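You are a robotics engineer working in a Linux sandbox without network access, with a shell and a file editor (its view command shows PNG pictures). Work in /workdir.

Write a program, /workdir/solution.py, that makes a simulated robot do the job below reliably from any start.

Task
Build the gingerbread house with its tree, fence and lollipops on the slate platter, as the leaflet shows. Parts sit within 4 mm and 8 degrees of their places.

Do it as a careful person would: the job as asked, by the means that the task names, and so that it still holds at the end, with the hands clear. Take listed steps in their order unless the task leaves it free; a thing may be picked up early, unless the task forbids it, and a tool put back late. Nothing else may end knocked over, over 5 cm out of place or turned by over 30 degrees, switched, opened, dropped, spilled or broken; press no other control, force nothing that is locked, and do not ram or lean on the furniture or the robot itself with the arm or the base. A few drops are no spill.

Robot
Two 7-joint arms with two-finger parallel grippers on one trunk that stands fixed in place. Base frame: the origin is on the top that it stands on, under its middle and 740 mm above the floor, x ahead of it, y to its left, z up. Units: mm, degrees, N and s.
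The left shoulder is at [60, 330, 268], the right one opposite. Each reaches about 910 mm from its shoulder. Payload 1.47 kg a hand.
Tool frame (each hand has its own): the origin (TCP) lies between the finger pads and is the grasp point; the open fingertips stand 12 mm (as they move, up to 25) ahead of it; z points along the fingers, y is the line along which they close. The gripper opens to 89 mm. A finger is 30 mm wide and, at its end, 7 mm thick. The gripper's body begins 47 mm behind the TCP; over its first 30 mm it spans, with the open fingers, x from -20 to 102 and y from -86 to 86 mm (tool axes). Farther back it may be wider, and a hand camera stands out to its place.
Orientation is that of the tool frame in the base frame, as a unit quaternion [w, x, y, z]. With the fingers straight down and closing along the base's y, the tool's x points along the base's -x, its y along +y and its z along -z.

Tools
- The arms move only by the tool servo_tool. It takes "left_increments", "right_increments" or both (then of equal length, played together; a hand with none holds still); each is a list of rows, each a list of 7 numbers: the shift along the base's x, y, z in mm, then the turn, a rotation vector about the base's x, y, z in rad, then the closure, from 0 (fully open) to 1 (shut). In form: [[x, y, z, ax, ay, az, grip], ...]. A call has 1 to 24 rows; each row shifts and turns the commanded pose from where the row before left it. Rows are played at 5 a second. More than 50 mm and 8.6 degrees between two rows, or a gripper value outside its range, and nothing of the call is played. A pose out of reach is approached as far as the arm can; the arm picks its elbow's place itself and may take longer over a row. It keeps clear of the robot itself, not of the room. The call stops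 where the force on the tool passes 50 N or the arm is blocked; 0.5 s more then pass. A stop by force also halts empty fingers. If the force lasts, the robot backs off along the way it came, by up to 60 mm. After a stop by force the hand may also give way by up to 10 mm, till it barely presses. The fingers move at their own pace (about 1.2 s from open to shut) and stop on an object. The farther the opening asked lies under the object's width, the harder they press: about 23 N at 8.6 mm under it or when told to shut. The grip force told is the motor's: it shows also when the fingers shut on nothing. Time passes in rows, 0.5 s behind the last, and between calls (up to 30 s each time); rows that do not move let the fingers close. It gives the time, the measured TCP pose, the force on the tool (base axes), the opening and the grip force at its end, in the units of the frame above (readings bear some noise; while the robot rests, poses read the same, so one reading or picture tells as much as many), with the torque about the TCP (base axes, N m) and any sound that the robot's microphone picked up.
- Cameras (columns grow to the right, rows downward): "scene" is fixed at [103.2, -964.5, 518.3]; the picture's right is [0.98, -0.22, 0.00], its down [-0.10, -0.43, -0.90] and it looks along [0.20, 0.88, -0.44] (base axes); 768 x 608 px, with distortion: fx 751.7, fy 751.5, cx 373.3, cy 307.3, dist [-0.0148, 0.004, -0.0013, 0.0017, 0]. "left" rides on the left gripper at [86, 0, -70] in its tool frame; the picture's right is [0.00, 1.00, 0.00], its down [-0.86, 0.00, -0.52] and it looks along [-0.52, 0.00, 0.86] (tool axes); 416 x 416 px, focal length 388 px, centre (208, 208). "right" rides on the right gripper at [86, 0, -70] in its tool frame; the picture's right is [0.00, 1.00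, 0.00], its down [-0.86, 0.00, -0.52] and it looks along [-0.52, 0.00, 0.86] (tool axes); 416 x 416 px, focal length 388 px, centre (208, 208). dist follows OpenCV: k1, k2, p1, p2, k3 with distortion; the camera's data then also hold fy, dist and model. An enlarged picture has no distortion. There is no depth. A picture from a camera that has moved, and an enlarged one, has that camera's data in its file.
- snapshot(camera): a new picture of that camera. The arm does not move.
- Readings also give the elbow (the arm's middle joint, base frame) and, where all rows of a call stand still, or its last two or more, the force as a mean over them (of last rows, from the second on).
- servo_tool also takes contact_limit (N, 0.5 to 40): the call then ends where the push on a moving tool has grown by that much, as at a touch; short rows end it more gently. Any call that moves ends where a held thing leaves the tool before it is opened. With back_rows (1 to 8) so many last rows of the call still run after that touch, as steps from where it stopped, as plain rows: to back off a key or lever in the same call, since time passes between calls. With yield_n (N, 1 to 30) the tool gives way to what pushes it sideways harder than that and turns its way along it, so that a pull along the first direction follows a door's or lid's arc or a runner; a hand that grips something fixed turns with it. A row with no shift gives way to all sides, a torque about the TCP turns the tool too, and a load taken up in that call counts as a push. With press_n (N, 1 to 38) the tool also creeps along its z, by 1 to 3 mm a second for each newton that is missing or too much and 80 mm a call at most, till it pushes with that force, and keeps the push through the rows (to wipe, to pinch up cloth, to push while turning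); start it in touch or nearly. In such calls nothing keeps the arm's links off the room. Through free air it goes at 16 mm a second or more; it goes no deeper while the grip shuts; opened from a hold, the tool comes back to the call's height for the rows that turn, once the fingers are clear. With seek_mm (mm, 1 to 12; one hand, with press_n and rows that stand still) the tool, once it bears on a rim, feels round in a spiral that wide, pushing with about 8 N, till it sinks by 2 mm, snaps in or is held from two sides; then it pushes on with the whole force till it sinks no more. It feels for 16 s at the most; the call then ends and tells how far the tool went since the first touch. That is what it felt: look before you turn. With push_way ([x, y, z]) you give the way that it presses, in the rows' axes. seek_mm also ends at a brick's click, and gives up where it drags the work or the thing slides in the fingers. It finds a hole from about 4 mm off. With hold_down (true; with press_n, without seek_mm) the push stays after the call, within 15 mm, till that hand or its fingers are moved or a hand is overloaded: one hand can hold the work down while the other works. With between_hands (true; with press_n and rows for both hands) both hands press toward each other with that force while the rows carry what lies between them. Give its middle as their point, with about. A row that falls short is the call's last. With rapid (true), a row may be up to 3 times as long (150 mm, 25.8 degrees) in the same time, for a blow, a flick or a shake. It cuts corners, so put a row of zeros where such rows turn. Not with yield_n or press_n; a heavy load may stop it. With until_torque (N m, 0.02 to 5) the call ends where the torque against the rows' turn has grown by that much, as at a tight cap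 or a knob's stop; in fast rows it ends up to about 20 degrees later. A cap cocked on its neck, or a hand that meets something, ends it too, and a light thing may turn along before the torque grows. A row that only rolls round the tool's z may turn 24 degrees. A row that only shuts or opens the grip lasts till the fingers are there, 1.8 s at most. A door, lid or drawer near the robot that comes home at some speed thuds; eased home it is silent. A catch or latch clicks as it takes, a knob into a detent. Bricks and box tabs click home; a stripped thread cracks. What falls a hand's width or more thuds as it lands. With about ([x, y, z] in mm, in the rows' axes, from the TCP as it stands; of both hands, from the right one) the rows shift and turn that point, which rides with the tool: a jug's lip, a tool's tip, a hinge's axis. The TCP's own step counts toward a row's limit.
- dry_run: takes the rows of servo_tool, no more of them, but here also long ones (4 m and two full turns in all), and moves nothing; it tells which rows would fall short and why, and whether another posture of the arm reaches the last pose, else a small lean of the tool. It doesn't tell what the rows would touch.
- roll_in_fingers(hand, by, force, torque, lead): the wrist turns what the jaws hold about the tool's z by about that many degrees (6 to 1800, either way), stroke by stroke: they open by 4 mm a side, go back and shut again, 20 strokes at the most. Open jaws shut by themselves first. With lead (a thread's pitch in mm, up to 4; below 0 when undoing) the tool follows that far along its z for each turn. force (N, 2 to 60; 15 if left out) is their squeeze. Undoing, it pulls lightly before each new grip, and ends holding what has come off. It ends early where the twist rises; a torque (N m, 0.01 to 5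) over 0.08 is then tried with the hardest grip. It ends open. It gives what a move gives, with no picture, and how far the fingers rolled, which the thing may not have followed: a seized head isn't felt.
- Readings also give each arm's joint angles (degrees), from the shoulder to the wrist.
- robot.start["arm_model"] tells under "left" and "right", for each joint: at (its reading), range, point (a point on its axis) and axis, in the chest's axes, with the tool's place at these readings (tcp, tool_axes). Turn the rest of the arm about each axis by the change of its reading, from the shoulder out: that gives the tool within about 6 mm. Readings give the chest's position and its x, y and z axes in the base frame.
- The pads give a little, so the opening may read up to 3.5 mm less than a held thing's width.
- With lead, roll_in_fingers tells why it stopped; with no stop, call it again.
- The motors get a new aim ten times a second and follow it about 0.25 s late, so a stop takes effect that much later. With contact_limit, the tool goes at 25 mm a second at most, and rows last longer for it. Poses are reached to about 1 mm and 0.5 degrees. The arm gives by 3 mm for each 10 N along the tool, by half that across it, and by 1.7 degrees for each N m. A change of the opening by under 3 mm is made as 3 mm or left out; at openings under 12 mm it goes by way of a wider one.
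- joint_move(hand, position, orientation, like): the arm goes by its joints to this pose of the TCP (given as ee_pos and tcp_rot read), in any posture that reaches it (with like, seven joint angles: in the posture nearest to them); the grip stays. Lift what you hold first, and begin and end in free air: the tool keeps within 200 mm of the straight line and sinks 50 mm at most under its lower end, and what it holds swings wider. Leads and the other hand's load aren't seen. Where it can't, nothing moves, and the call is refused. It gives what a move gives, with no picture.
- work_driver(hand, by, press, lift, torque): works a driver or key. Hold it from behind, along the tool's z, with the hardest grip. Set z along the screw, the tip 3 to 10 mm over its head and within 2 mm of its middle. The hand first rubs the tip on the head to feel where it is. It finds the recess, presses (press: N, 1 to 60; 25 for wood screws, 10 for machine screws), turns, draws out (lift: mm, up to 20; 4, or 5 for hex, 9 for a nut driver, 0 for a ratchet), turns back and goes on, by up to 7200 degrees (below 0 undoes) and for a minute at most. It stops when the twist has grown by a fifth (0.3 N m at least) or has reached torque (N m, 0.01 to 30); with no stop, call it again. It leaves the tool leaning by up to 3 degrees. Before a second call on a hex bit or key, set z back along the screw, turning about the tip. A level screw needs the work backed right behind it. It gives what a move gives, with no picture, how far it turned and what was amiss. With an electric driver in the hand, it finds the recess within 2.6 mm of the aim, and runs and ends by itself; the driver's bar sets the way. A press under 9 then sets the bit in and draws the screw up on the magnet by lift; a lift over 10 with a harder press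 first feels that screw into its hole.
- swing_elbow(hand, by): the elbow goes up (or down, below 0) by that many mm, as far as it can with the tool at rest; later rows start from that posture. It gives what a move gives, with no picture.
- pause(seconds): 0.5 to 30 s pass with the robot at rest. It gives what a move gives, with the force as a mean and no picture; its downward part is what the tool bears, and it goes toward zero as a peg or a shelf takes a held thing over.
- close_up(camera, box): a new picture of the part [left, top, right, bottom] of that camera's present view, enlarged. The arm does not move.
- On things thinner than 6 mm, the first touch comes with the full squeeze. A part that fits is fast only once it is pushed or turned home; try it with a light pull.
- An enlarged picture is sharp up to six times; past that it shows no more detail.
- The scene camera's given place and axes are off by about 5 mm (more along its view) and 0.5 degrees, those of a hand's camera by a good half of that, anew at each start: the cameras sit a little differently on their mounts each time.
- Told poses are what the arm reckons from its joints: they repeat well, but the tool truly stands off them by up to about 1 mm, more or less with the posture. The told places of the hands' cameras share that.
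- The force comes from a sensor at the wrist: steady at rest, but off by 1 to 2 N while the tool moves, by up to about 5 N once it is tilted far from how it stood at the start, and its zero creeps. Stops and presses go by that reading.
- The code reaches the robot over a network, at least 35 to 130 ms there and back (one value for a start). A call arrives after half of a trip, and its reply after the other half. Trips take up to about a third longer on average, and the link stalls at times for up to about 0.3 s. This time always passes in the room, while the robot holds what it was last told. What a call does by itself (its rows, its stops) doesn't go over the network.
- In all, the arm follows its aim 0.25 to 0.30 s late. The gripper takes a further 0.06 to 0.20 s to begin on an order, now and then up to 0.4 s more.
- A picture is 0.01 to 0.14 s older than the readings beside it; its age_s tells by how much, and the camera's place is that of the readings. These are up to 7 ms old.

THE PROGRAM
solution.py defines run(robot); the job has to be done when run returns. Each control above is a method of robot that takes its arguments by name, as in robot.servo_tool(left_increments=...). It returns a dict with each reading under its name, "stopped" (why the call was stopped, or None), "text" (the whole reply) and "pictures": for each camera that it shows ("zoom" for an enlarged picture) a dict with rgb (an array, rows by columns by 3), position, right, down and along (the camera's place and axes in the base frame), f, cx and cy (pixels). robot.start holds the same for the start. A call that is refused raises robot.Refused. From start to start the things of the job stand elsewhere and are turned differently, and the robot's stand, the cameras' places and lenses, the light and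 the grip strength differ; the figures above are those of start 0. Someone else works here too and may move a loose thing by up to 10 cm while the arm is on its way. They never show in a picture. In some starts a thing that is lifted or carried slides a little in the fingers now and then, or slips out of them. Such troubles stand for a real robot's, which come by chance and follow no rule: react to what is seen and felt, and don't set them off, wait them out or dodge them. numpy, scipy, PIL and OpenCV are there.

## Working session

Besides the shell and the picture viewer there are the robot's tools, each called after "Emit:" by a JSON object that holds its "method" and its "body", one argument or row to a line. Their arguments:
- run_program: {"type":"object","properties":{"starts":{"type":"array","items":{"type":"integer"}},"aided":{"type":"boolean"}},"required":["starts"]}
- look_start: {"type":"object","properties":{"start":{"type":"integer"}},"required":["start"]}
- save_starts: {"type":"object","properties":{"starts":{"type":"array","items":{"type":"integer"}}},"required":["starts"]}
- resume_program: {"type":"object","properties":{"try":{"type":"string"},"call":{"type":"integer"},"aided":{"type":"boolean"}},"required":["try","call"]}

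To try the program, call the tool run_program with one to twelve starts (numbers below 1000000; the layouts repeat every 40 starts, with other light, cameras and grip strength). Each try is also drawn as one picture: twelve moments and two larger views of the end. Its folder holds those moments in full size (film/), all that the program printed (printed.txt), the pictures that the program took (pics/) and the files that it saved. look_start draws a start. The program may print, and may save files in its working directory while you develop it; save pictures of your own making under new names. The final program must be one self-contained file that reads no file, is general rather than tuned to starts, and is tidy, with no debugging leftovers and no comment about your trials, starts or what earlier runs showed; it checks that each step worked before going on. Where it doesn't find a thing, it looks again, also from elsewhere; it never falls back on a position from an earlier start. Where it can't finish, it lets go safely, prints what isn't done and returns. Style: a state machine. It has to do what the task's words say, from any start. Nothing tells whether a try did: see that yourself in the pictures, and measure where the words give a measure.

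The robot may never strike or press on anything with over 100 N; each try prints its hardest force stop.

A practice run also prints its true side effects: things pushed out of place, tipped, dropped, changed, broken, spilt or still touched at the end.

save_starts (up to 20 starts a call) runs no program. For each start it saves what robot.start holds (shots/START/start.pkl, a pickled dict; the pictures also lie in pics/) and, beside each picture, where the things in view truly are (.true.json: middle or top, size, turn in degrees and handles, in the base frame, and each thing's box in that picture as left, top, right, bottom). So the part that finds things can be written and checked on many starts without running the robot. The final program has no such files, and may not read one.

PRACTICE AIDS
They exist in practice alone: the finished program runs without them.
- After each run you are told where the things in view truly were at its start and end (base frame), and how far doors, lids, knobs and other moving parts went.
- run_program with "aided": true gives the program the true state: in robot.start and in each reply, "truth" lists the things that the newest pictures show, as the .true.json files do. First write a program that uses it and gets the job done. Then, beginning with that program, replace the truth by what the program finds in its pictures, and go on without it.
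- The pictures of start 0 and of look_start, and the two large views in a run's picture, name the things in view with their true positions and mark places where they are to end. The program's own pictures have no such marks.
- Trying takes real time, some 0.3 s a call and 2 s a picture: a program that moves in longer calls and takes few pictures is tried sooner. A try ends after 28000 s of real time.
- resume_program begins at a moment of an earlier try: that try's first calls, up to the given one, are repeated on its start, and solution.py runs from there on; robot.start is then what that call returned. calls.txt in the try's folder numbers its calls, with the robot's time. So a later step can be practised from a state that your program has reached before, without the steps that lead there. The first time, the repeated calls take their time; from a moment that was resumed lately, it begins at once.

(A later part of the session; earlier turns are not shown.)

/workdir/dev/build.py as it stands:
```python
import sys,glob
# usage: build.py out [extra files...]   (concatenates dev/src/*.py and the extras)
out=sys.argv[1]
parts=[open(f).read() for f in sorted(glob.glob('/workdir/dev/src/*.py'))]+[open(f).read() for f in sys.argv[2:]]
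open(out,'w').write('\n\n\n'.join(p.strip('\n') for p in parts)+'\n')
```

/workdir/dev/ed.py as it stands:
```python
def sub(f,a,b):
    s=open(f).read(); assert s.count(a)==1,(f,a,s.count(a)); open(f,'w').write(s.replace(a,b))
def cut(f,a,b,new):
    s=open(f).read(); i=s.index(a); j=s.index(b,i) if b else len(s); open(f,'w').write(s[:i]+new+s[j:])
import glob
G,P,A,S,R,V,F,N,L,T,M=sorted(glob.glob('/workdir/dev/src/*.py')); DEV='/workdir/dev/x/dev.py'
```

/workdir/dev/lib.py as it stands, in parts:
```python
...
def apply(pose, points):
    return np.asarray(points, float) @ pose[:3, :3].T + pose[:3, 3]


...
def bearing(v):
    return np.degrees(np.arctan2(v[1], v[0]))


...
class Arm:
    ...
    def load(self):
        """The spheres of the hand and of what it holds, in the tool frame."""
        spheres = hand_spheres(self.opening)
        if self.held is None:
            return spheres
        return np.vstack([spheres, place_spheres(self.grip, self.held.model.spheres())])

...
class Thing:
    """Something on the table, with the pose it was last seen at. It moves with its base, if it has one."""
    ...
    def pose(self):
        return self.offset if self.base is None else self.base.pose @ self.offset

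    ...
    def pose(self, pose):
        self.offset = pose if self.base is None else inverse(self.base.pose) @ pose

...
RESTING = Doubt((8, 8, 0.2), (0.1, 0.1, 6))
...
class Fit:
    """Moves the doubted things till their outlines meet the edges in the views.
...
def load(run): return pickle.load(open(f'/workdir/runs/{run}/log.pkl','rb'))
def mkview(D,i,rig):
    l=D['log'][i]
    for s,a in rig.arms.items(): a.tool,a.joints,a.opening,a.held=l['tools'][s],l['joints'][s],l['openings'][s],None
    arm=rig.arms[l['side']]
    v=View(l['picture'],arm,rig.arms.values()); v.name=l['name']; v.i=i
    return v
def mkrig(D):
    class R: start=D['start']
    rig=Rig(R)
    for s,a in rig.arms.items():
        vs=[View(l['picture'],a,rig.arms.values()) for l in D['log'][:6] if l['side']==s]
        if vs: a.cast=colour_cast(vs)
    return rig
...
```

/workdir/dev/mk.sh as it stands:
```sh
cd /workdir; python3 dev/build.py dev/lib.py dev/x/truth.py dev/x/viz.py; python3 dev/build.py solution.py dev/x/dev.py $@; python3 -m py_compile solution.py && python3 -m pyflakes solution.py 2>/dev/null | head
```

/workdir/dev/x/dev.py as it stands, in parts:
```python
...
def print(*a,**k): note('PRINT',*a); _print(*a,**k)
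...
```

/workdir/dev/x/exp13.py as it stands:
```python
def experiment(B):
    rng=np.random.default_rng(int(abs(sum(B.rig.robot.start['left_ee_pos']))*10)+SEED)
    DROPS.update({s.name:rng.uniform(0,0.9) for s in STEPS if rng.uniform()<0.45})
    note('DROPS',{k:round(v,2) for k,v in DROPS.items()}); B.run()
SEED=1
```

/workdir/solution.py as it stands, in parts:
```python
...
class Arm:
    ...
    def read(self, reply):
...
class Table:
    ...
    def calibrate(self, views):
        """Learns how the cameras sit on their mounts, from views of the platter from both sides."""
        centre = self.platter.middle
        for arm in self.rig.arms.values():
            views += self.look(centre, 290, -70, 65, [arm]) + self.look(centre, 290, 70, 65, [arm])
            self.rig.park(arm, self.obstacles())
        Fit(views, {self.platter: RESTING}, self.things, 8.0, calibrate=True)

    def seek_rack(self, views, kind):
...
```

View /workdir/dev/m1.png

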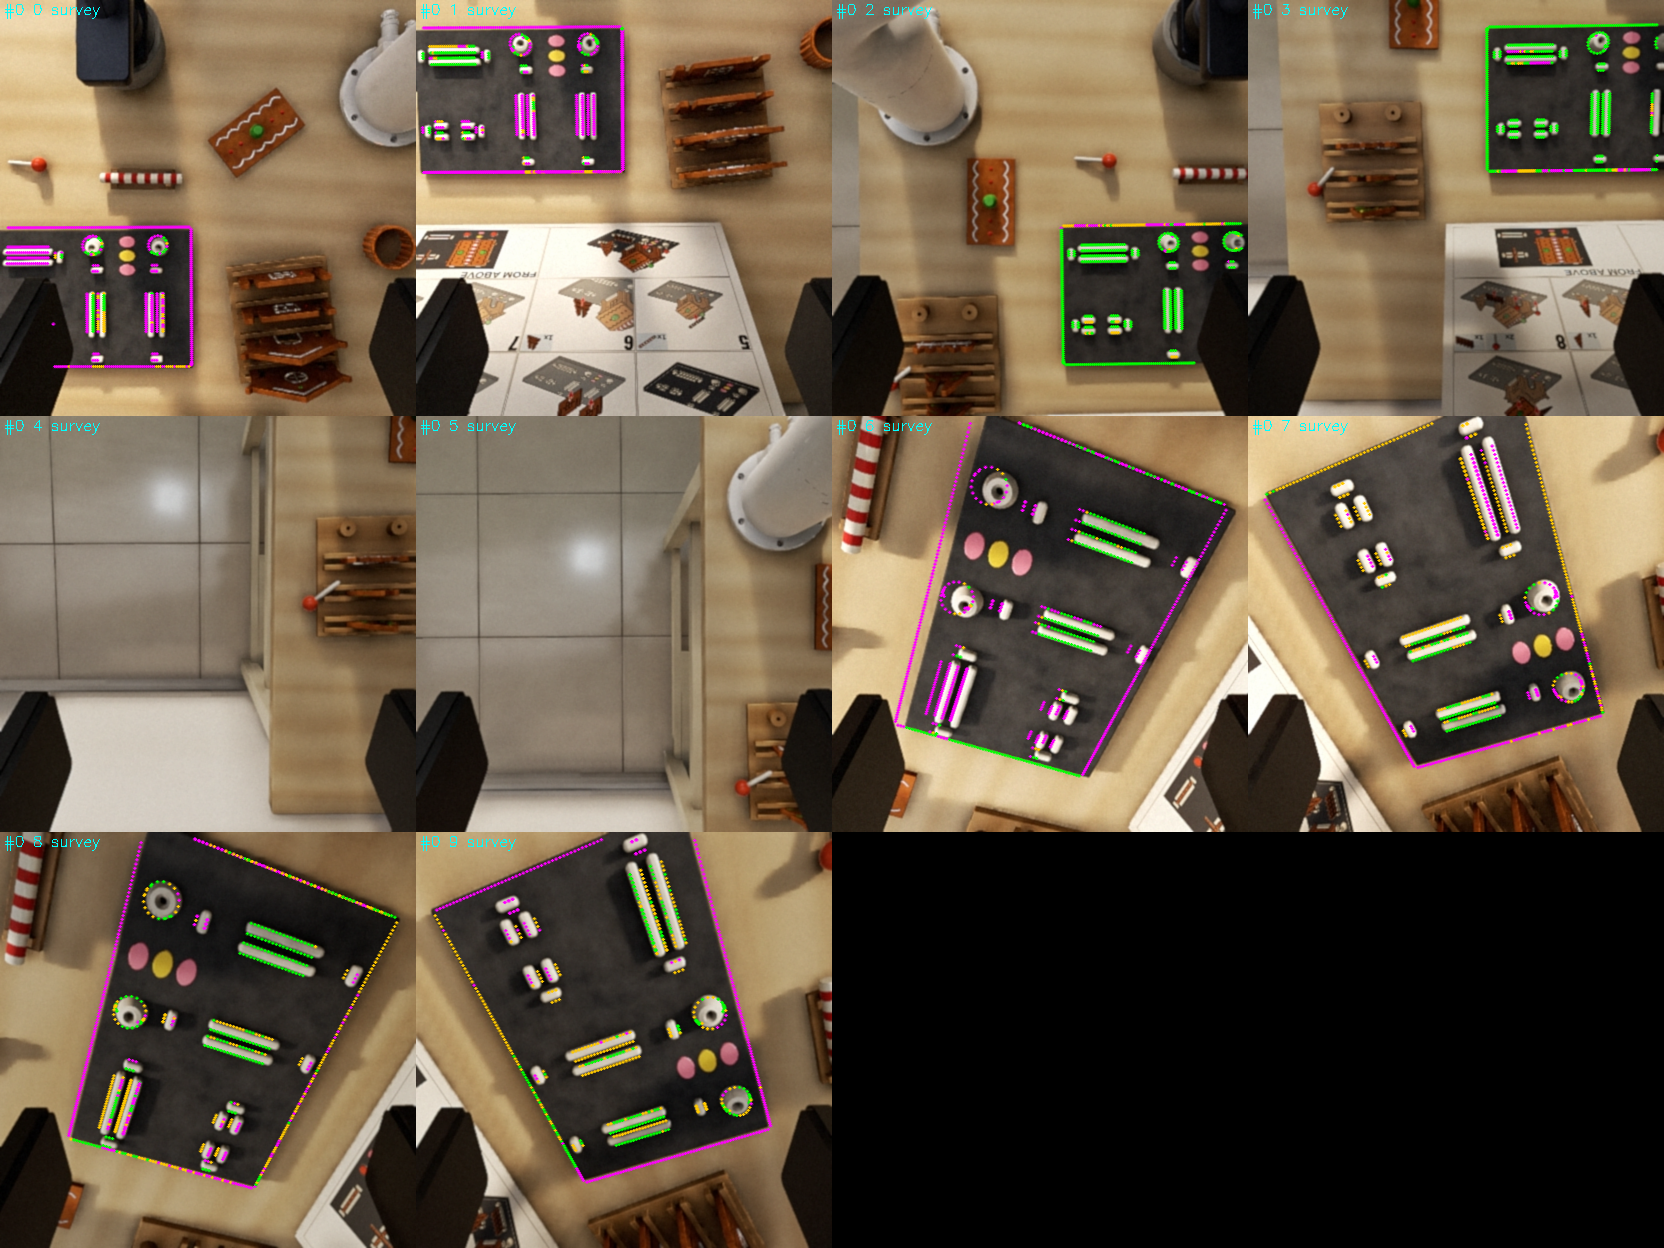

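```bash
cd /workdir/dev; grep -n "def mkview" -A14 lib.py; grep -n "def mkrig" -A6 lib.py; cat > t61.py <<'EOF'
from lib import *
import lib
np.set_printoptions(precision=2,suppress=True,linewidth=200)
def setup(run):
    D=load(run); rig=mkrig(D); F=D['fits'][0]
    vs=[mkview(D,i,rig) for i in F['views']]
    last=D['log'][F['views'][-1]]
    T=[Thing(k,p) for k,p,s in last['things']]
    for a in rig.arms.values(): a.correction=np.eye(4); a.cast=D['log'][F['views'][-1]]['cast'][a.side] if 'cast' in last else a.cast
    for v in vs: v.pose=v.told
    return D,rig,vs,T,[t for t in T if t.kind=='platter'][0]
def show(f,rig,vs,P,T):
    print('P',P.pose[:3,3],'%.2f'%bearing(P.pose[:3,0]),'m %.2f'%f.match[P])
    for s,a in rig.arms.items(): c=a.correction; print('  ',s,c[:3,3],np.degrees(Rotation.from_matrix(c[:3,:3]).as_rotvec()))
    for v in vs:
        c=f.change[f.slots[v]]
        if np.abs(c).max()>0: print('    ',v.arm.side,c[:3],np.degrees(c[3:]))
if __name__=='__main__':
    D,rig,vs,T,P=setup(sys.argv[1])
    print(P.pose[:3,3])
    for _ in range(3):
        f=Fit(vs,{P:RESTING},T,8.0,calibrate=True); show(f,rig,vs,P,T)
EOF
python3 t61.py 046_start25; python3 t61.py 046_start24 | head -14
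```

```text
2586:def mkview(D,i,rig):
2587-    l=D['log'][i]
2588-    for s,a in rig.arms.items(): a.tool,a.joints,a.opening,a.held=l['tools'][s],l['joints'][s],l['openings'][s],None
2589-    arm=rig.arms[l['side']]
2590-    v=View(l['picture'],arm,rig.arms.values()); v.name=l['name']; v.i=i
2591-    return v
2592-def mkrig(D):
2593-    class R: start=D['start']
2594-    rig=Rig(R)
2595-    for s,a in rig.arms.items():
2596-        vs=[View(l['picture'],a,rig.arms.values()) for l in D['log'][:6] if l['side']==s]
2597-        if vs: a.cast=colour_cast(vs)
2598-    return rig
2599-def draw(view,show,things,scale=2,label=''):
2600-    im=cv2.resize(np.clip(view.rgb,0,255).astype(np.uint8)[:,:,::-1],None,fx=scale,fy=scale,interpolation=cv2.INTER_CUBIC)
2592:def mkrig(D):
2593-    class R: start=D['start']
2594-    rig=Rig(R)
2595-    for s,a in rig.arms.items():
2596-        vs=[View(l['picture'],a,rig.arms.values()) for l in D['log'][:6] if l['side']==s]
2597-        if vs: a.cast=colour_cast(vs)
2598-    return rig
[306.92 -35.38   0.04]
P [307.87 -38.95  -0.02] 0.15 m 0.86
   left [2.3  0.37 2.66] [ 0.08 -0.54  0.12]
   right [-1.76  0.73  1.05] [-0.08 -0.17  0.46]
     left [-0.78 -0.61  0.13] [-0.14  0.16 -0.12]
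     left [-0.56 -0.94 -0.28] [-0.19  0.15  0.01]
     right [-0.29  0.04  0.08] [0.01 0.08 0.  ]
     right [-0.12 -0.06 -0.25] [-0.03  0.05  0.03]
     left [2.48 0.41 0.34] [-0.05 -0.33  0.24]
     left [1.01 0.46 0.22] [ 0.12 -0.12 -0.05]
     right [-1.05 -0.16  0.4 ] [-0.09  0.11 -0.06]
     right [-0.71  0.88 -0.09] [0.14 0.13 0.  ]
P [310.4  -40.43  -0.02] 0.17 m 0.93
   left [-2.17 -0.13  2.22] [-0.05 -0.5   0.15]
   right [-2.67  1.18  1.49] [-0.24 -0.18  0.48]
     left [-0.19  0.25  0.02] [ 0.06  0.04 -0.02]
     left [ 0.07 -0.07 -0.32] [0.01 0.   0.04]
     right [-0.05 -0.12  0.1 ] [-0.02  0.02 -0.  ]
     right [ 0.1  -0.25 -0.11] [-0.06  0.    0.04]
     left [-0.72  0.4   0.35] [ 0.    0.07 -0.04]
     left [0.1  0.59 0.  ] [ 0.08 -0.02 -0.01]
     right [ 0.64 -0.27  0.11] [-0.06 -0.1   0.01]
     right [ 0.02 -0.52 -0.13] [-0.04  0.03 -0.01]
P [310.46 -40.45  -0.03] 0.20 m 0.93
   left [-2.68 -0.21  2.2 ] [-0.07 -0.43  0.14]
   right [-2.88  1.1   1.52] [-0.27 -0.15  0.46]
     left [-0.2   0.22  0.04] [ 0.05  0.04 -0.01]
     left [ 0.06 -0.07 -0.29] [0.01 0.01 0.04]
     right [-0.05 -0.14  0.1 ] [-0.03  0.02  0.  ]
     right [ 0.1  -0.25 -0.12] [-0.06  0.    0.04]
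     left [-0.58  0.4   0.32] [ 0.01  0.06 -0.04]
     left [-0.01  0.65 -0.  ] [ 0.07 -0.02 -0.01]
     right [ 0.69 -0.25  0.11] [-0.05 -0.11  0.01]
     right [-0.01 -0.55 -0.1 ] [-0.05  0.03 -0.01]
[395.55 -45.57   0.  ]
P [397.72 -46.98  -0.01] 2.23 m 0.97
   left [-1.04  0.87  5.7 ] [-0.07 -0.1  -0.07]
   right [ 0.6   2.34 -5.71] [ 0.14 -0.01 -0.16]
     left [-0.16  0.02 -0.17] [0.01 0.06 0.02]
     left [ 0.14  0.01 -0.16] [ 0.01 -0.01  0.04]
     right [-0.2   0.08 -0.13] [0.01 0.07 0.01]
     right [ 0.01  0.07 -0.07] [-0.01  0.02 -0.01]
     left [ 0.06 -0.18  0.06] [-0.03 -0.01 -0.02]
     left [ 0.03 -0.14 -0.02] [ 0.02 -0.02 -0.04]
     right [-0.04  0.06  0.28] [-0.01 -0.01  0.01]
     right [0.14 0.1  0.33] [ 0.06 -0.03 -0.  ]
P [397.75 -47.03  -0.02] 2.25 m 0.97
   left [-1.03  0.86  5.87] [-0.07 -0.11 -0.1 ]
```

```bash
cd /workdir/dev; cat > t62.py <<'EOF'
from t61 import *
import glob,os,time
runs=[os.path.basename(os.path.dirname(p)) for p in sorted(glob.glob('../runs/0[34]*/log.pkl'))]
runs=[r for r in runs if r[:3] in sys.argv[1:]]
for run in runs:
    out=[]
    try: D,rig,vs,T,P=setup(run)
    except Exception as e: continue
    if len(vs)<9: continue
    P0=P.pose
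    for reaches in ([8],[16,8],[16,8,8,8]):
        P.pose=P0
        for a in rig.arms.values(): a.correction=np.eye(4)
        t0=time.process_time()
        for r in reaches: f=Fit(vs,{P:RESTING},T,r,calibrate=True)
        eye=[apply(a.correction,np.array([[0,0,120.],[0,0,300.]])) for a in rig.arms.values()]
        out.append((f.match[P],P.pose[:2,3].copy(),np.array(eye),max(np.abs(f.change[f.slots[v]][:3]).max() for v in vs),time.process_time()-t0))
    print(run,' | '.join('m%.2f dP %.1f dE %.1f play %.1f'%(o[0],np.linalg.norm(o[1]-out[-1][1]),np.linalg.norm(o[2]-out[-1][2],axis=-1).max(),o[3]) for o in out),'%.0fs'%out[1][4],flush=True)
EOF
(python3 t62.py 039 043 > /tmp/a.txt 2>&1 &  python3 t62.py 044 046 036 037 038 > /tmp/b.txt 2>&1; wait); cat /tmp/a.txt /tmp/b.txt
```

```text
039_start10 m0.96 dP 0.0 dE 0.3 play 0.4 | m0.96 dP 0.0 dE 0.1 play 0.4 | m0.96 dP 0.0 dE 0.0 play 0.4 4s
039_start19 m0.98 dP 0.0 dE 0.2 play 0.4 | m0.98 dP 0.0 dE 0.1 play 0.4 | m0.98 dP 0.0 dE 0.0 play 0.4 5s
039_start2 m0.95 dP 0.1 dE 0.3 play 0.4 | m0.96 dP 0.0 dE 0.1 play 0.4 | m0.96 dP 0.0 dE 0.0 play 0.4 5s
039_start3 m0.96 dP 0.1 dE 0.3 play 0.5 | m0.96 dP 0.0 dE 0.0 play 0.4 | m0.96 dP 0.0 dE 0.0 play 0.4 4s
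039_start6 m0.97 dP 0.0 dE 0.3 play 0.3 | m0.97 dP 0.0 dE 0.1 play 0.3 | m0.97 dP 0.0 dE 0.0 play 0.3 4s
039_start8 m0.91 dP 0.1 dE 0.2 play 0.4 | m0.91 dP 0.0 dE 0.0 play 0.4 | m0.91 dP 0.0 dE 0.0 play 0.4 6s
043_start12 m0.97 dP 0.0 dE 0.3 play 0.4 | m0.97 dP 0.0 dE 0.1 play 0.4 | m0.97 dP 0.0 dE 0.0 play 0.4 5s
043_start18 m0.98 dP 0.1 dE 0.2 play 0.3 | m0.98 dP 0.0 dE 0.0 play 0.2 | m0.97 dP 0.0 dE 0.0 play 0.2 6s
043_start19 m0.98 dP 0.0 dE 0.2 play 0.3 | m0.98 dP 0.0 dE 0.1 play 0.3 | m0.98 dP 0.0 dE 0.0 play 0.3 4s
043_start20 m0.97 dP 0.0 dE 0.3 play 0.4 | m0.97 dP 0.0 dE 0.0 play 0.3 | m0.97 dP 0.0 dE 0.0 play 0.4 5s
043_start26 m0.96 dP 0.1 dE 0.2 play 0.6 | m0.96 dP 0.0 dE 0.0 play 0.5 | m0.96 dP 0.0 dE 0.0 play 0.5 5s
043_start5 m0.97 dP 0.0 dE 0.3 play 0.7 | m0.97 dP 0.0 dE 0.1 play 0.8 | m0.97 dP 0.0 dE 0.0 play 0.8 5s
043_start7 m0.97 dP 0.0 dE 0.3 play 0.5 | m0.97 dP 0.0 dE 0.1 play 0.5 | m0.97 dP 0.0 dE 0.0 play 0.5 4s
043_start9 m0.97 dP 0.1 dE 0.2 play 0.5 | m0.97 dP 0.0 dE 0.1 play 0.5 | m0.97 dP 0.0 dE 0.0 play 0.5 4s
036_start16 m0.97 dP 0.1 dE 0.2 play 0.4 | m0.97 dP 0.0 dE 0.1 play 0.3 | m0.97 dP 0.0 dE 0.0 play 0.3 4s
036_start2 m0.96 dP 0.1 dE 0.4 play 0.4 | m0.96 dP 0.0 dE 0.1 play 0.3 | m0.96 dP 0.0 dE 0.0 play 0.3 6s
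036_start22 m0.96 dP 0.1 dE 0.1 play 0.5 | m0.96 dP 0.0 dE 0.0 play 0.4 | m0.96 dP 0.0 dE 0.0 play 0.4 5s
036_start29 m0.95 dP 0.1 dE 0.3 play 0.2 | m0.95 dP 0.0 dE 0.1 play 0.2 | m0.95 dP 0.0 dE 0.0 play 0.3 5s
037_start0 m0.94 dP 0.1 dE 0.2 play 0.4 | m0.94 dP 0.0 dE 0.1 play 0.4 | m0.94 dP 0.0 dE 0.0 play 0.4 3s
037_start1 m0.94 dP 0.0 dE 0.1 play 0.3 | m0.94 dP 0.0 dE 0.1 play 0.3 | m0.94 dP 0.0 dE 0.0 play 0.3 5s
037_start4 m0.95 dP 0.0 dE 0.2 play 0.5 | m0.95 dP 0.0 dE 0.0 play 0.5 | m0.95 dP 0.0 dE 0.0 play 0.5 3s
044_start11 m0.98 dP 0.0 dE 0.2 play 0.3 | m0.98 dP 0.0 dE 0.1 play 0.3 | m0.98 dP 0.0 dE 0.0 play 0.3 4s
044_start13 m0.92 dP 0.1 dE 0.4 play 0.3 | m0.92 dP 0.0 dE 0.1 play 0.3 | m0.92 dP 0.0 dE 0.0 play 0.3 4s
044_start14 m0.97 dP 0.1 dE 0.3 play 0.4 | m0.97 dP 0.0 dE 0.1 play 0.5 | m0.96 dP 0.0 dE 0.0 play 0.5 4s
044_start15 m0.98 dP 0.1 dE 0.3 play 0.5 | m0.98 dP 0.1 dE 0.2 play 0.5 | m0.98 dP 0.0 dE 0.0 play 0.5 5s
044_start17 m0.95 dP 0.0 dE 0.3 play 0.9 | m0.95 dP 0.0 dE 0.1 play 0.9 | m0.95 dP 0.0 dE 0.0 play 0.9 4s
044_start21 m0.97 dP 0.0 dE 0.2 play 0.4 | m0.97 dP 0.0 dE 0.0 play 0.3 | m0.97 dP 0.0 dE 0.0 play 0.3 4s
046_start11 m0.98 dP 0.0 dE 0.3 play 0.3 | m0.98 dP 0.0 dE 0.1 play 0.4 | m0.98 dP 0.0 dE 0.0 play 0.4 4s
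046_start14 m0.97 dP 0.1 dE 0.3 play 0.5 | m0.97 dP 0.0 dE 0.1 play 0.5 | m0.97 dP 0.0 dE 0.0 play 0.5 3s
046_start21 m0.97 dP 0.0 dE 0.2 play 0.4 | m0.97 dP 0.0 dE 0.0 play 0.4 | m0.97 dP 0.0 dE 0.0 play 0.4 3s
046_start23 m0.93 dP 0.1 dE 0.5 play 0.4 | m0.93 dP 0.0 dE 0.1 play 0.4 | m0.93 dP 0.0 dE 0.0 play 0.4 3s
046_start24 m0.97 dP 0.1 dE 0.5 play 0.3 | m0.97 dP 0.0 dE 0.1 play 0.2 | m0.97 dP 0.0 dE 0.0 play 0.2 3s
046_start25 m0.86 dP 3.0 dE 4.9 play 2.5 | m0.93 dP 0.0 dE 0.1 play 0.7 | m0.93 dP 0.0 dE 0.0 play 0.7 4s
```

```bash
cd /workdir/dev; cat > /tmp/e2.py <<'EOF'
from ed import *
sub(T,'''        Fit(views, {self.platter: RESTING}, self.things, 8.0, calibrate=True)
''','''        for reach in (16.0, 10.0, 8.0):
            Fit(views, {self.platter: RESTING}, self.things, reach, calibrate=True)
''')
EOF
PYTHONPATH=. python3 /tmp/e2.py && sed -i 's/^SEED=1/SEED=1/' x/exp13.py && sh mk.sh x/exp13.py && python3 -c "import ast;ast.parse(open('../solution.py').read())" && tail -3 ../solution.py | cut -c1-100
```

```text
        d=min([np.linalg.norm(p.middle-t['centre']) for p in s.table.things if p.kind in KIT and p.k
        if d>(9 if 'roof' in t['name'] or 'lolli' in t['name'] else 4): note('   TRUTH off %.0f'%d,t
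Builder.review=review
Traceback (most recent call last):
  File "/workdir/dev/build.py", line 4, in <module>
    parts=[open(f).read() for f in sorted(glob.glob('/workdir/dev/src/*.py'))]+[open(f).read() for f in sys.argv[2:]]
                                                                                ~~~~^^^
FileNotFoundError: [Errno 2] No such file or directory: 'x/exp13.py'
```

```bash
cd /workdir/dev; cat mk.sh; sh mk.sh dev/x/exp13.py && python3 -c "import ast;ast.parse(open('../solution.py').read())" && grep -c "16.0, 10.0, 8.0" ../solution.py; grep -n "^SEED" ../solution.py
```

```text
cd /workdir; python3 dev/build.py dev/lib.py dev/x/truth.py dev/x/viz.py; python3 dev/build.py solution.py dev/x/dev.py $@; python3 -m py_compile solution.py && python3 -m pyflakes solution.py 2>/dev/null | head
1
2696:SEED=1
```

Emit:
{"method": "run_program", "body": {
  "starts": [24,25,27,28,15,17],
  "aided": true
}}

```text
start 24: the program ran to its end; ended at 1886 s after 892 calls; force stops 0; side effects: none; picture: runs/047_start24/film.png
truly, at the start (base frame, mm): slate platter middle [398.0, -47.0, 12.0], turned -88.0 degrees; gingerbread side wall middle [332.0, 196.0, 36.0], turned -93.0 degrees; gingerbread side wall middle [370.0, 194.0, 36.0], turned -93.0 degrees; gingerbread door gable middle [408.0, 191.0, 52.0], turned -93.0 degrees; gingerbread back gable middle [446.0, 189.0, 52.0], turned -93.0 degrees; gingerbread roof panel middle [185.0, 101.0, 11.0], turned -133.0 degrees; gingerbread roof panel middle [153.0, -180.0, 11.0], turned -168.0 degrees; striped candy stick middle [265.0, -98.0, 12.0], turned 21.0 degrees; forked tree biscuit middle [411.0, -275.0, 37.0], turned -96.0 degrees; pointed tree biscuit middle [449.0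, -279.0, 45.0], turned -96.0 degrees; fence biscuit middle [373.0, -271.0, 26.0], turned -96.0 degrees; orange lollipop middle [520.0, -385.0, 6.0], turned 162.0 degrees; orange lollipop middle [269.0, -190.0, 6.0], turned -87.0 degrees; wall biscuit holder middle [389.0, 193.0, 9.0], turned -93.0 degrees; garden biscuit holder middle [392.0, -273.0, 12.0], turned -96.0 degrees; gingerbread leaflet middle [601.0, -30.0, 133.0], turned -90.0 degrees
truly, at the end (base frame, mm): slate platter middle [398.0, -47.0, 12.0], turned -88.0 degrees; gingerbread side wall middle [413.0, 34.0, 40.0], turned 2.0 degrees; gingerbread side wall middle [415.0, -38.0, 40.0], turned -178.0 degrees; gingerbread door gable middle [378.0, -3.0, 56.0], turned -88.0 degrees; gingerbread back gable middle [450.0, 0.0, 56.0], turned -88.0 degrees; gingerbread roof panel middle [412.0, 30.0, 90.0], turned 92.0 degrees; gingerbread roof panel middle [414.0, -33.0, 90.0], turned -88.0 degrees; striped candy stick middle [414.0, -2.0, 107.0], turned 92.0 degrees; forked tree biscuit middle [436.0, -124.0, 41.0], turned -87.0 degrees; pointed tree biscuit middle [436.0, -124.0, 49.0], turned -177.0 degrees; fence biscuit middle [349.0, -124.0, 30.0], turned 92.0 degrees; orange lollipop middle [329.0, 36.0, 38.0], turned -145.0 degrees; orange lollipop middle [335.0, -46.0, 38.0], turned 126.0 degrees; green biscuit cutter middle [380.0, 380.0, 16.0], turned 25.0 degrees; orange biscuit cutter middle [295.0, 320.0, 16.0], turned -21.0 degrees; purple biscuit cutter middle [260.0, 400.0, 16.0], turned -90.0 degrees
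right wall: the part has left the fingers
left wall: the part had to be nudged
left wall: the part has left the fingers
door gable: the part is not where it was
door gable: the part has left the fingers
candy stick: the part has left the fingers
pointed tree: the part has left the fingers
pointed tree: the fingers did not get to the part
fence: the part has left the fingers
left lollipop: the part has left the fingers
The house is built.

start 25: the program ran to its end; ended at 1881 s after 957 calls; force stops 0; side effects: none; picture: runs/047_start25/film.png
truly, at the start (base frame, mm): slate platter middle [310.0, -41.0, 12.0], turned -90.0 degrees; gingerbread side wall middle [279.0, 189.0, 36.0], turned -83.0 degrees; gingerbread side wall middle [317.0, 193.0, 36.0], turned -83.0 degrees; gingerbread door gable middle [355.0, 198.0, 52.0], turned -83.0 degrees; gingerbread back gable middle [392.0, 202.0, 52.0], turned -83.0 degrees; gingerbread roof panel middle [105.0, 163.0, 11.0], turned 37.0 degrees; gingerbread roof panel middle [193.0, -253.0, 11.0], turned 89.0 degrees; striped candy stick middle [162.0, 21.0, 12.0], turned -1.0 degrees; forked tree biscuit middle [403.0, -306.0, 37.0], turned -89.0 degrees; pointed tree biscuit middle [441.0, -305.0, 45.0], turned -89.0 degrees; fence biscuit middle [365.0, -307.0, 26.0], turned -89.0 degrees; orange lollipop middle [406.0, -366.0, 16.0], turned 31.0 degrees; orange lollipop middle [143.0, -123.0, 6.0], turned 173.0 degrees; gingerbread leaflet middle [555.0, -6.0, 133.0], turned -89.0 degrees; wall biscuit holder middle [336.0, 195.0, 9.0], turned -83.0 degrees; garden biscuit holder middle [384.0, -307.0, 12.0], turned -89.0 degrees
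truly, at the end (base frame, mm): slate platter middle [310.0, -41.0, 12.0], turned -90.0 degrees; gingerbread side wall middle [328.0, 40.0, 40.0], turned -180.0 degrees; gingerbread side wall middle [329.0, -32.0, 40.0], turned -180.0 degrees; gingerbread door gable middle [292.0, 4.0, 56.0], turned -90.0 degrees; gingerbread back gable middle [365.0, 4.0, 56.0], turned -90.0 degrees; gingerbread roof panel middle [327.0, 36.0, 90.0], turned -90.0 degrees; gingerbread roof panel middle [328.0, -28.0, 90.0], turned -90.0 degrees; striped candy stick middle [328.0, 4.0, 107.0], turned -90.0 degrees; forked tree biscuit middle [346.0, -118.0, 41.0], turned 90.0 degrees; pointed tree biscuit middle [346.0, -118.0, 49.0], turned 0.0 degrees; fence biscuit middle [259.0, -116.0, 30.0], turned -89.0 degrees; orange lollipop middle [246.0, -34.0, 38.0], turned -5.0 degrees; orange lollipop middle [246.0, 44.0, 38.0], turned -14.0 degrees; green biscuit cutter middle [330.0, 380.0, 16.0], turned 25.0 degrees; wooden lid middle [445.0, 440.0, 18.0], turned -90.0 degrees; orange biscuit cutter middle [245.0, 320.0, 16.0], turned -21.0 degrees
right wall: the part has left the fingers
left wall: the part has left the fingers
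left roof: the part has left the fingers
right roof: the part has left the fingers
candy stick: the part has left the fingers
candy stick: the part had to be nudged
forked tree: the part has left the fingers
forked tree: the part has left the fingers
pointed tree: the part has left the fingers
fence: the part has left the fingers
left lollipop: the part has left the fingers
right lollipop: the part has left the fingers
right lollipop: the part has left the fingers
The house is built.

start 27: the program ran to its end; ended at 2003 s after 1032 calls; force stops 0; side effects: none; picture: runs/047_start27/film.png
truly, at the start (base frame, mm): slate platter middle [407.0, -112.0, 12.0], turned -89.0 degrees; gingerbread side wall middle [326.0, 138.0, 36.0], turned -89.0 degrees; gingerbread side wall middle [364.0, 139.0, 36.0], turned -89.0 degrees; gingerbread door gable middle [402.0, 140.0, 52.0], turned -89.0 degrees; gingerbread back gable middle [440.0, 141.0, 52.0], turned -89.0 degrees; gingerbread roof panel middle [213.0, 76.0, 11.0], turned 180.0 degrees; gingerbread roof panel middle [198.0, -306.0, 11.0], turned -33.0 degrees; striped candy stick middle [236.0, -167.0, 12.0], turned -31.0 degrees; forked tree biscuit middle [388.0, -379.0, 37.0], turned -92.0 degrees; pointed tree biscuit middle [426.0, -380.0, 45.0], turned -92.0 degrees; fence biscuit middle [350.0, -378.0, 26.0], turned -92.0 degrees; orange lollipop middle [272.0, -68.0, 6.0], turned -153.0 degrees; orange lollipop middle [509.0, -385.0, 6.0], turned 138.0 degrees; garden biscuit holder middle [369.0, -378.0, 12.0], turned -92.0 degrees; gingerbread leaflet middle [630.0, -46.0, 133.0], turned -87.0 degrees; wall biscuit holder middle [383.0, 139.0, 9.0], turned -89.0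 degrees
truly, at the end (base frame, mm): slate platter middle [406.0, -112.0, 12.0], turned -89.0 degrees; gingerbread side wall middle [424.0, -102.0, 40.0], turned -180.0 degrees; gingerbread side wall middle [423.0, -30.0, 40.0], turned 0.0 degrees; gingerbread door gable middle [387.0, -66.0, 56.0], turned -89.0 degrees; gingerbread back gable middle [459.0, -66.0, 56.0], turned -89.0 degrees; gingerbread roof panel middle [422.0, -34.0, 90.0], turned -89.0 degrees; gingerbread roof panel middle [423.0, -98.0, 90.0], turned -90.0 degrees; striped candy stick middle [424.0, -66.0, 107.0], turned 91.0 degrees; forked tree biscuit middle [442.0, -189.0, 41.0], turned -89.0 degrees; pointed tree biscuit middle [442.0, -189.0, 49.0], turned -178.0 degrees; fence biscuit middle [356.0, -188.0, 30.0], turned 91.0 degrees; orange lollipop middle [340.0, -26.0, 38.0], turned 44.0 degrees; orange lollipop middle [342.0, -106.0, 38.0], turned -63.0 degrees; green biscuit cutter middle [380.0, 330.0, 16.0], turned 25.0 degrees; stoneware crock middle [360.0, 465.0, 22.0], turned -90.0 degrees; purple biscuit cutter middle [260.0, 350.0, 16.0], turned -90.0 degrees
left wall: the part has left the fingers
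back gable: the part has left the fingers
left roof: the part has left the fingers
right roof: the part has left the fingers
right roof: the part does not sit right
right roof: the part does not sit right
forked tree: the part has left the fingers
pointed tree: the part has left the fingers
fence: the part has left the fingers
right lollipop: the part has left the fingers
left lollipop: the part is no longer in its place
The house is built.

start 28: the program ran to its end; ended at 1587 s after 798 calls; force stops 0; side effects: none; picture: runs/047_start28/film.png
truly, at the start (base frame, mm): slate platter middle [373.0, -305.0, 12.0], turned -81.0 degrees; gingerbread side wall middle [295.0, -50.0, 36.0], turned -104.0 degrees; gingerbread side wall middle [332.0, -59.0, 36.0], turned -104.0 degrees; gingerbread door gable middle [369.0, -68.0, 52.0], turned -104.0 degrees; gingerbread back gable middle [406.0, -77.0, 52.0], turned -104.0 degrees; gingerbread roof panel middle [61.0, -197.0, 11.0], turned 127.0 degrees; gingerbread roof panel middle [240.0, -527.0, 11.0], turned 57.0 degrees; striped candy stick middle [228.0, -306.0, 12.0], turned 12.0 degrees; forked tree biscuit middle [418.0, -530.0, 37.0], turned -92.0 degrees; pointed tree biscuit middle [456.0, -532.0, 45.0], turned -92.0 degrees; fence biscuit middle [380.0, -528.0, 26.0], turned -92.0 degrees; orange lollipop middle [160.0, -405.0, 6.0], turned 169.0 degrees; orange lollipop middle [570.0, -591.0, 6.0], turned -115.0 degrees; wall biscuit holder middle [350.0, -64.0, 9.0], turned -104.0 degrees; gingerbread leaflet middle [623.0, -263.0, 133.0], turned -96.0 degrees; green biscuit cutter middle [380.0, 130.0, 16.0], turned 25.0 degrees
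truly, at the end (base frame, mm): slate platter middle [373.0, -305.0, 12.0], turned -81.0 degrees; gingerbread side wall middle [390.0, -294.0, 40.0], turned 9.0 degrees; gingerbread side wall middle [379.0, -222.0, 40.0], turned -171.0 degrees; gingerbread door gable middle [349.0, -263.0, 56.0], turned -81.0 degrees; gingerbread back gable middle [420.0, -252.0, 56.0], turned -81.0 degrees; gingerbread roof panel middle [389.0, -289.0, 90.0], turned 99.0 degrees; gingerbread roof panel middle [378.0, -227.0, 90.0], turned 99.0 degrees; striped candy stick middle [384.0, -258.0, 107.0], turned 99.0 degrees; forked tree biscuit middle [419.0, -376.0, 41.0], turned -81.0 degrees; pointed tree biscuit middle [419.0, -376.0, 49.0], turned 8.0 degrees; fence biscuit middle [333.0, -387.0, 30.0], turned -81.0 degrees; orange lollipop middle [308.0, -308.0, 38.0], turned -151.0 degrees; orange lollipop middle [298.0, -229.0, 38.0], turned 29.0 degrees; pink biscuit cutter middle [260.0, 375.0, 16.0], turned -67.0 degrees; yellow biscuit cutter middle [295.0, 460.0, 16.0], turned 2.0 degrees; white biscuit cutter middle [485.0, 335.0, 16.0], turned 71.0 degrees
left wall: the part has left the fingers
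left wall: the part had to be nudged
left roof: the part has left the fingers
right roof: the part has left the fingers
right roof: the part has left the fingers
candy stick: the part has left the fingers
right lollipop: the fingers did not get to the part
right lollipop: the fingers did not get to the part
right lollipop: no part is in sight and in reach
right lollipop: the fingers did not get to the part
The house is built.

start 15: the program ran to its end; ended at 1562 s after 765 calls; force stops 0; side effects: none; picture: runs/047_start15/film.png
truly, at the start (base frame, mm): slate platter middle [369.0, -112.0, 12.0], turned -93.0 degrees; gingerbread side wall middle [328.0, 127.0, 36.0], turned -71.0 degrees; gingerbread side wall middle [364.0, 140.0, 36.0], turned -71.0 degrees; gingerbread door gable middle [400.0, 152.0, 52.0], turned -71.0 degrees; gingerbread back gable middle [436.0, 165.0, 52.0], turned -71.0 degrees; gingerbread roof panel middle [136.0, 215.0, 11.0], turned 102.0 degrees; gingerbread roof panel middle [113.0, -97.0, 11.0], turned -174.0 degrees; forked tree biscuit middle [270.0, -357.0, 37.0], turned -119.0 degrees; pointed tree biscuit middle [304.0, -376.0, 45.0], turned -119.0 degrees; fence biscuit middle [237.0, -339.0, 26.0], turned -119.0 degrees; orange lollipop middle [492.0, -400.0, 6.0], turned 42.0 degrees; orange lollipop middle [415.0, -353.0, 6.0], turned 117.0 degrees; gingerbread leaflet middle [593.0, -34.0, 133.0], turned -92.0 degrees; wall biscuit holder middle [382.0, 146.0, 9.0], turned -71.0 degrees; orange biscuit cutter middle [245.0, 270.0, 16.0], turned -21.0 degrees
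truly, at the end (base frame, mm): slate platter middle [369.0, -112.0, 12.0], turned -93.0 degrees; gingerbread side wall middle [388.0, -104.0, 40.0], turned 178.0 degrees; gingerbread side wall middle [391.0, -32.0, 40.0], turned 178.0 degrees; gingerbread door gable middle [354.0, -66.0, 56.0], turned -93.0 degrees; gingerbread back gable middle [425.0, -69.0, 56.0], turned -93.0 degrees; gingerbread roof panel middle [387.0, -99.0, 90.0], turned -93.0 degrees; gingerbread roof panel middle [392.0, -36.0, 90.0], turned -93.0 degrees; striped candy stick middle [389.0, -68.0, 107.0], turned 87.0 degrees; forked tree biscuit middle [400.0, -192.0, 41.0], turned -93.0 degrees; pointed tree biscuit middle [400.0, -192.0, 49.0], turned 178.0 degrees; fence biscuit middle [314.0, -184.0, 30.0], turned 87.0 degrees; orange lollipop middle [305.0, -102.0, 38.0], turned -178.0 degrees; orange lollipop middle [307.0, -23.0, 38.0], turned 37.0 degrees; wooden lid middle [445.0, 390.0, 18.0], turned -90.0 degrees; stoneware crock middle [310.0, 465.0, 22.0], turned -90.0 degrees; purple biscuit cutter middle [210.0, 350.0, 16.0], turned -90.0 degrees
door gable: the part has left the fingers
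left roof: the part has left the fingers
pointed tree: the part has left the fingers
pointed tree: the part has left the fingers
left lollipop: the part has left the fingers
right lollipop: the part has left the fingers
right lollipop: the part has left the fingers
The house is built.

start 17: the program ran to its end; ended at 1450 s after 633 calls; force stops 0; side effects: none; picture: runs/047_start17/film.png
truly, at the start (base frame, mm): slate platter middle [367.0, -115.0, 12.0], turned -89.0 degrees; gingerbread side wall middle [337.0, 131.0, 36.0], turned -90.0 degrees; gingerbread side wall middle [375.0, 131.0, 36.0], turned -90.0 degrees; gingerbread door gable middle [413.0, 131.0, 52.0], turned -90.0 degrees; gingerbread back gable middle [451.0, 131.0, 52.0], turned -90.0 degrees; gingerbread roof panel middle [200.0, 61.0, 11.0], turned -69.0 degrees; gingerbread roof panel middle [191.0, -340.0, 11.0], turned -172.0 degrees; striped candy stick middle [226.0, -46.0, 12.0], turned -35.0 degrees; forked tree biscuit middle [398.0, -328.0, 37.0], turned -91.0 degrees; pointed tree biscuit middle [436.0, -329.0, 45.0], turned -91.0 degrees; fence biscuit middle [360.0, -328.0, 26.0], turned -91.0 degrees; orange lollipop middle [494.0, -340.0, 6.0], turned 9.0 degrees; orange lollipop middle [489.0, -217.0, 6.0], turned 34.0 degrees; gingerbread leaflet middle [643.0, -202.0, 133.0], turned -89.0 degrees; wall biscuit holder middle [394.0, 131.0, 9.0], turned -90.0 degrees; garden biscuit holder middle [379.0, -328.0, 12.0], turned -91.0 degrees
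truly, at the end (base frame, mm): slate platter middle [367.0, -115.0, 12.0], turned -89.0 degrees; gingerbread side wall middle [386.0, -106.0, 40.0], turned -178.0 degrees; gingerbread side wall middle [383.0, -34.0, 40.0], turned -178.0 degrees; gingerbread door gable middle [348.0, -71.0, 56.0], turned -88.0 degrees; gingerbread back gable middle [420.0, -69.0, 56.0], turned -88.0 degrees; gingerbread roof panel middle [383.0, -38.0, 90.0], turned 91.0 degrees; gingerbread roof panel middle [385.0, -101.0, 90.0], turned -89.0 degrees; striped candy stick middle [167.0, -228.0, 6.0], turned 33.0 degrees; forked tree biscuit middle [398.0, -328.0, 37.0], turned -91.0 degrees; pointed tree biscuit middle [436.0, -329.0, 45.0], turned -91.0 degrees; fence biscuit middle [360.0, -328.0, 26.0], turned -91.0 degrees; orange lollipop middle [494.0, -340.0, 6.0], turned 9.0 degrees; orange lollipop middle [489.0, -217.0, 6.0], turned 34.0 degrees; green biscuit cutter middle [380.0, 330.0, 16.0], turned 25.0 degrees; stoneware crock middle [360.0, 465.0, 22.0], turned -90.0 degrees; purple biscuit cutter middle [260.0, 350.0, 16.0], turned -90.0 degrees
left roof: the part has left the fingers
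right roof: the part is not where it was
candy stick: the part has left the fingers
candy stick: no part is in sight and in reach
candy stick: no part is in sight and in reach
candy stick: no part is in sight and in reach
candy stick: no part is in sight and in reach
candy stick: no part is in sight and in reach
candy stick: no part is in sight and in reach
candy stick: no part is in sight and in reach
candy stick: no part is in sight and in reach
candy stick: no part is in sight and in reach
candy stick: no part is in sight and in reach
candy stick: no part is in sight and in reach
candy stick: no part is in sight and in reach
candy stick: no part is in sight and in reach
Not done: candy stick, forked tree, pointed tree, fence, left lollipop, right lollipop.
```

```bash
cd /workdir/dev; grep -n "candy" ../runs/047_start17/notes.txt | cut -c1-200 | head -40; echo; grep -n -A30 "== right lollipop" ../runs/047_start28/notes.txt | grep -v "fit#" | cut -c1-200 | head -40
```

```text
1:   0    0 DROPS {'left roof': 0.12, 'candy stick': 0.38, 'forked tree': 0.59, 'fence': 0.59, 'right lollipop': 0.79}
90: 344  717 == candy stick left cost 0.4 width 12 
91: 349  727    fit#45 [84] candy s m0.78/236 [-1.3 -0.8  0. ] [ 0.1 -0.1  0.7] 
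94: 356  744 PRINT candy stick: the part has left the fingers
98: 373  773    fallen#49 candy stick None cpu 2
101: 396  820 PRINT candy stick: no part is in sight and in reach
107: 413  886 PRINT candy stick: no part is in sight and in reach
113: 428  918 PRINT candy stick: no part is in sight and in reach
119: 448  972 PRINT candy stick: no part is in sight and in reach
126: 468 1026 PRINT candy stick: no part is in sight and in reach
131: 483 1058 PRINT candy stick: no part is in sight and in reach
136: 502 1110 PRINT candy stick: no part is in sight and in reach
142: 521 1164 PRINT candy stick: no part is in sight and in reach
147: 536 1197 PRINT candy stick: no part is in sight and in reach
153: 556 1249 PRINT candy stick: no part is in sight and in reach
160: 576 1304 PRINT candy stick: no part is in sight and in reach
165: 591 1337 PRINT candy stick: no part is in sight and in reach
171: 610 1386 PRINT candy stick: no part is in sight and in reach
178: 633 1450 PRINT Not done: candy stick, forked tree, pointed tree, fence, left lollipop, right lollipop.

190: 643 1172 == right lollipop right cost 4.7 width 19 RELAY
192- 652 1218 pick open 29.2 squeeze 0.0 cpu 0
193- 652 1218 PRINT right lollipop: the fingers did not get to the part
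197- 670 1256 search  cpu 12
198- 670 1256 choose  cpu 35
199: 670 1256 == right lollipop right cost 4.7 width 19 RELAY
201- 676 1296 pick open 29.2 squeeze 0.0 cpu 0
202- 676 1296 PRINT right lollipop: the fingers did not get to the part
206- 694 1327 choose  cpu 27
207- 694 1327 nudge  cpu 15
208- 694 1327 PRINT right lollipop: no part is in sight and in reach
212- 707 1377 choose  cpu 35
213: 707 1377 == right lollipop right cost 4.9 width 19 RELAY
215- 713 1418 pick open 29.2 squeeze 0.2 cpu 0
216- 713 1418 PRINT right lollipop: the fingers did not get to the part
220- 732 1454 search  cpu 10
221- 732 1454 choose  cpu 33
222: 732 1454 == right lollipop right cost 4.6 width 19 RELAY
224- 739 1496 pick open 18.5 squeeze 2.2 cpu 0
225- 742 1499    low carry n 9 fall mean 34 max 36 astray 11
226: 746 1507 == right lollipop right cost 2.2 width 19 
228- 755 1522 pick open 18.5 squeeze 1.9 cpu 0
229- 758 1528    low carry n 14 fall mean 31 max 55 astray 78
231- 765 1536    stem margin 16.0 turned 1.3
233- 770 1541    stem margin 17.4 turned 0.6
235- 775 1548    stem margin 22.1 turned 0.9
236- 775 1548 insert open 18.5 squeeze 2.9 misfit 1.6 0.6 cpu 1
238- 783 1557 check  misfit 2.1 3.0 TRUE tilt [4, 5] cpu 0
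247- 798 1587 PRINT The house is built.
```

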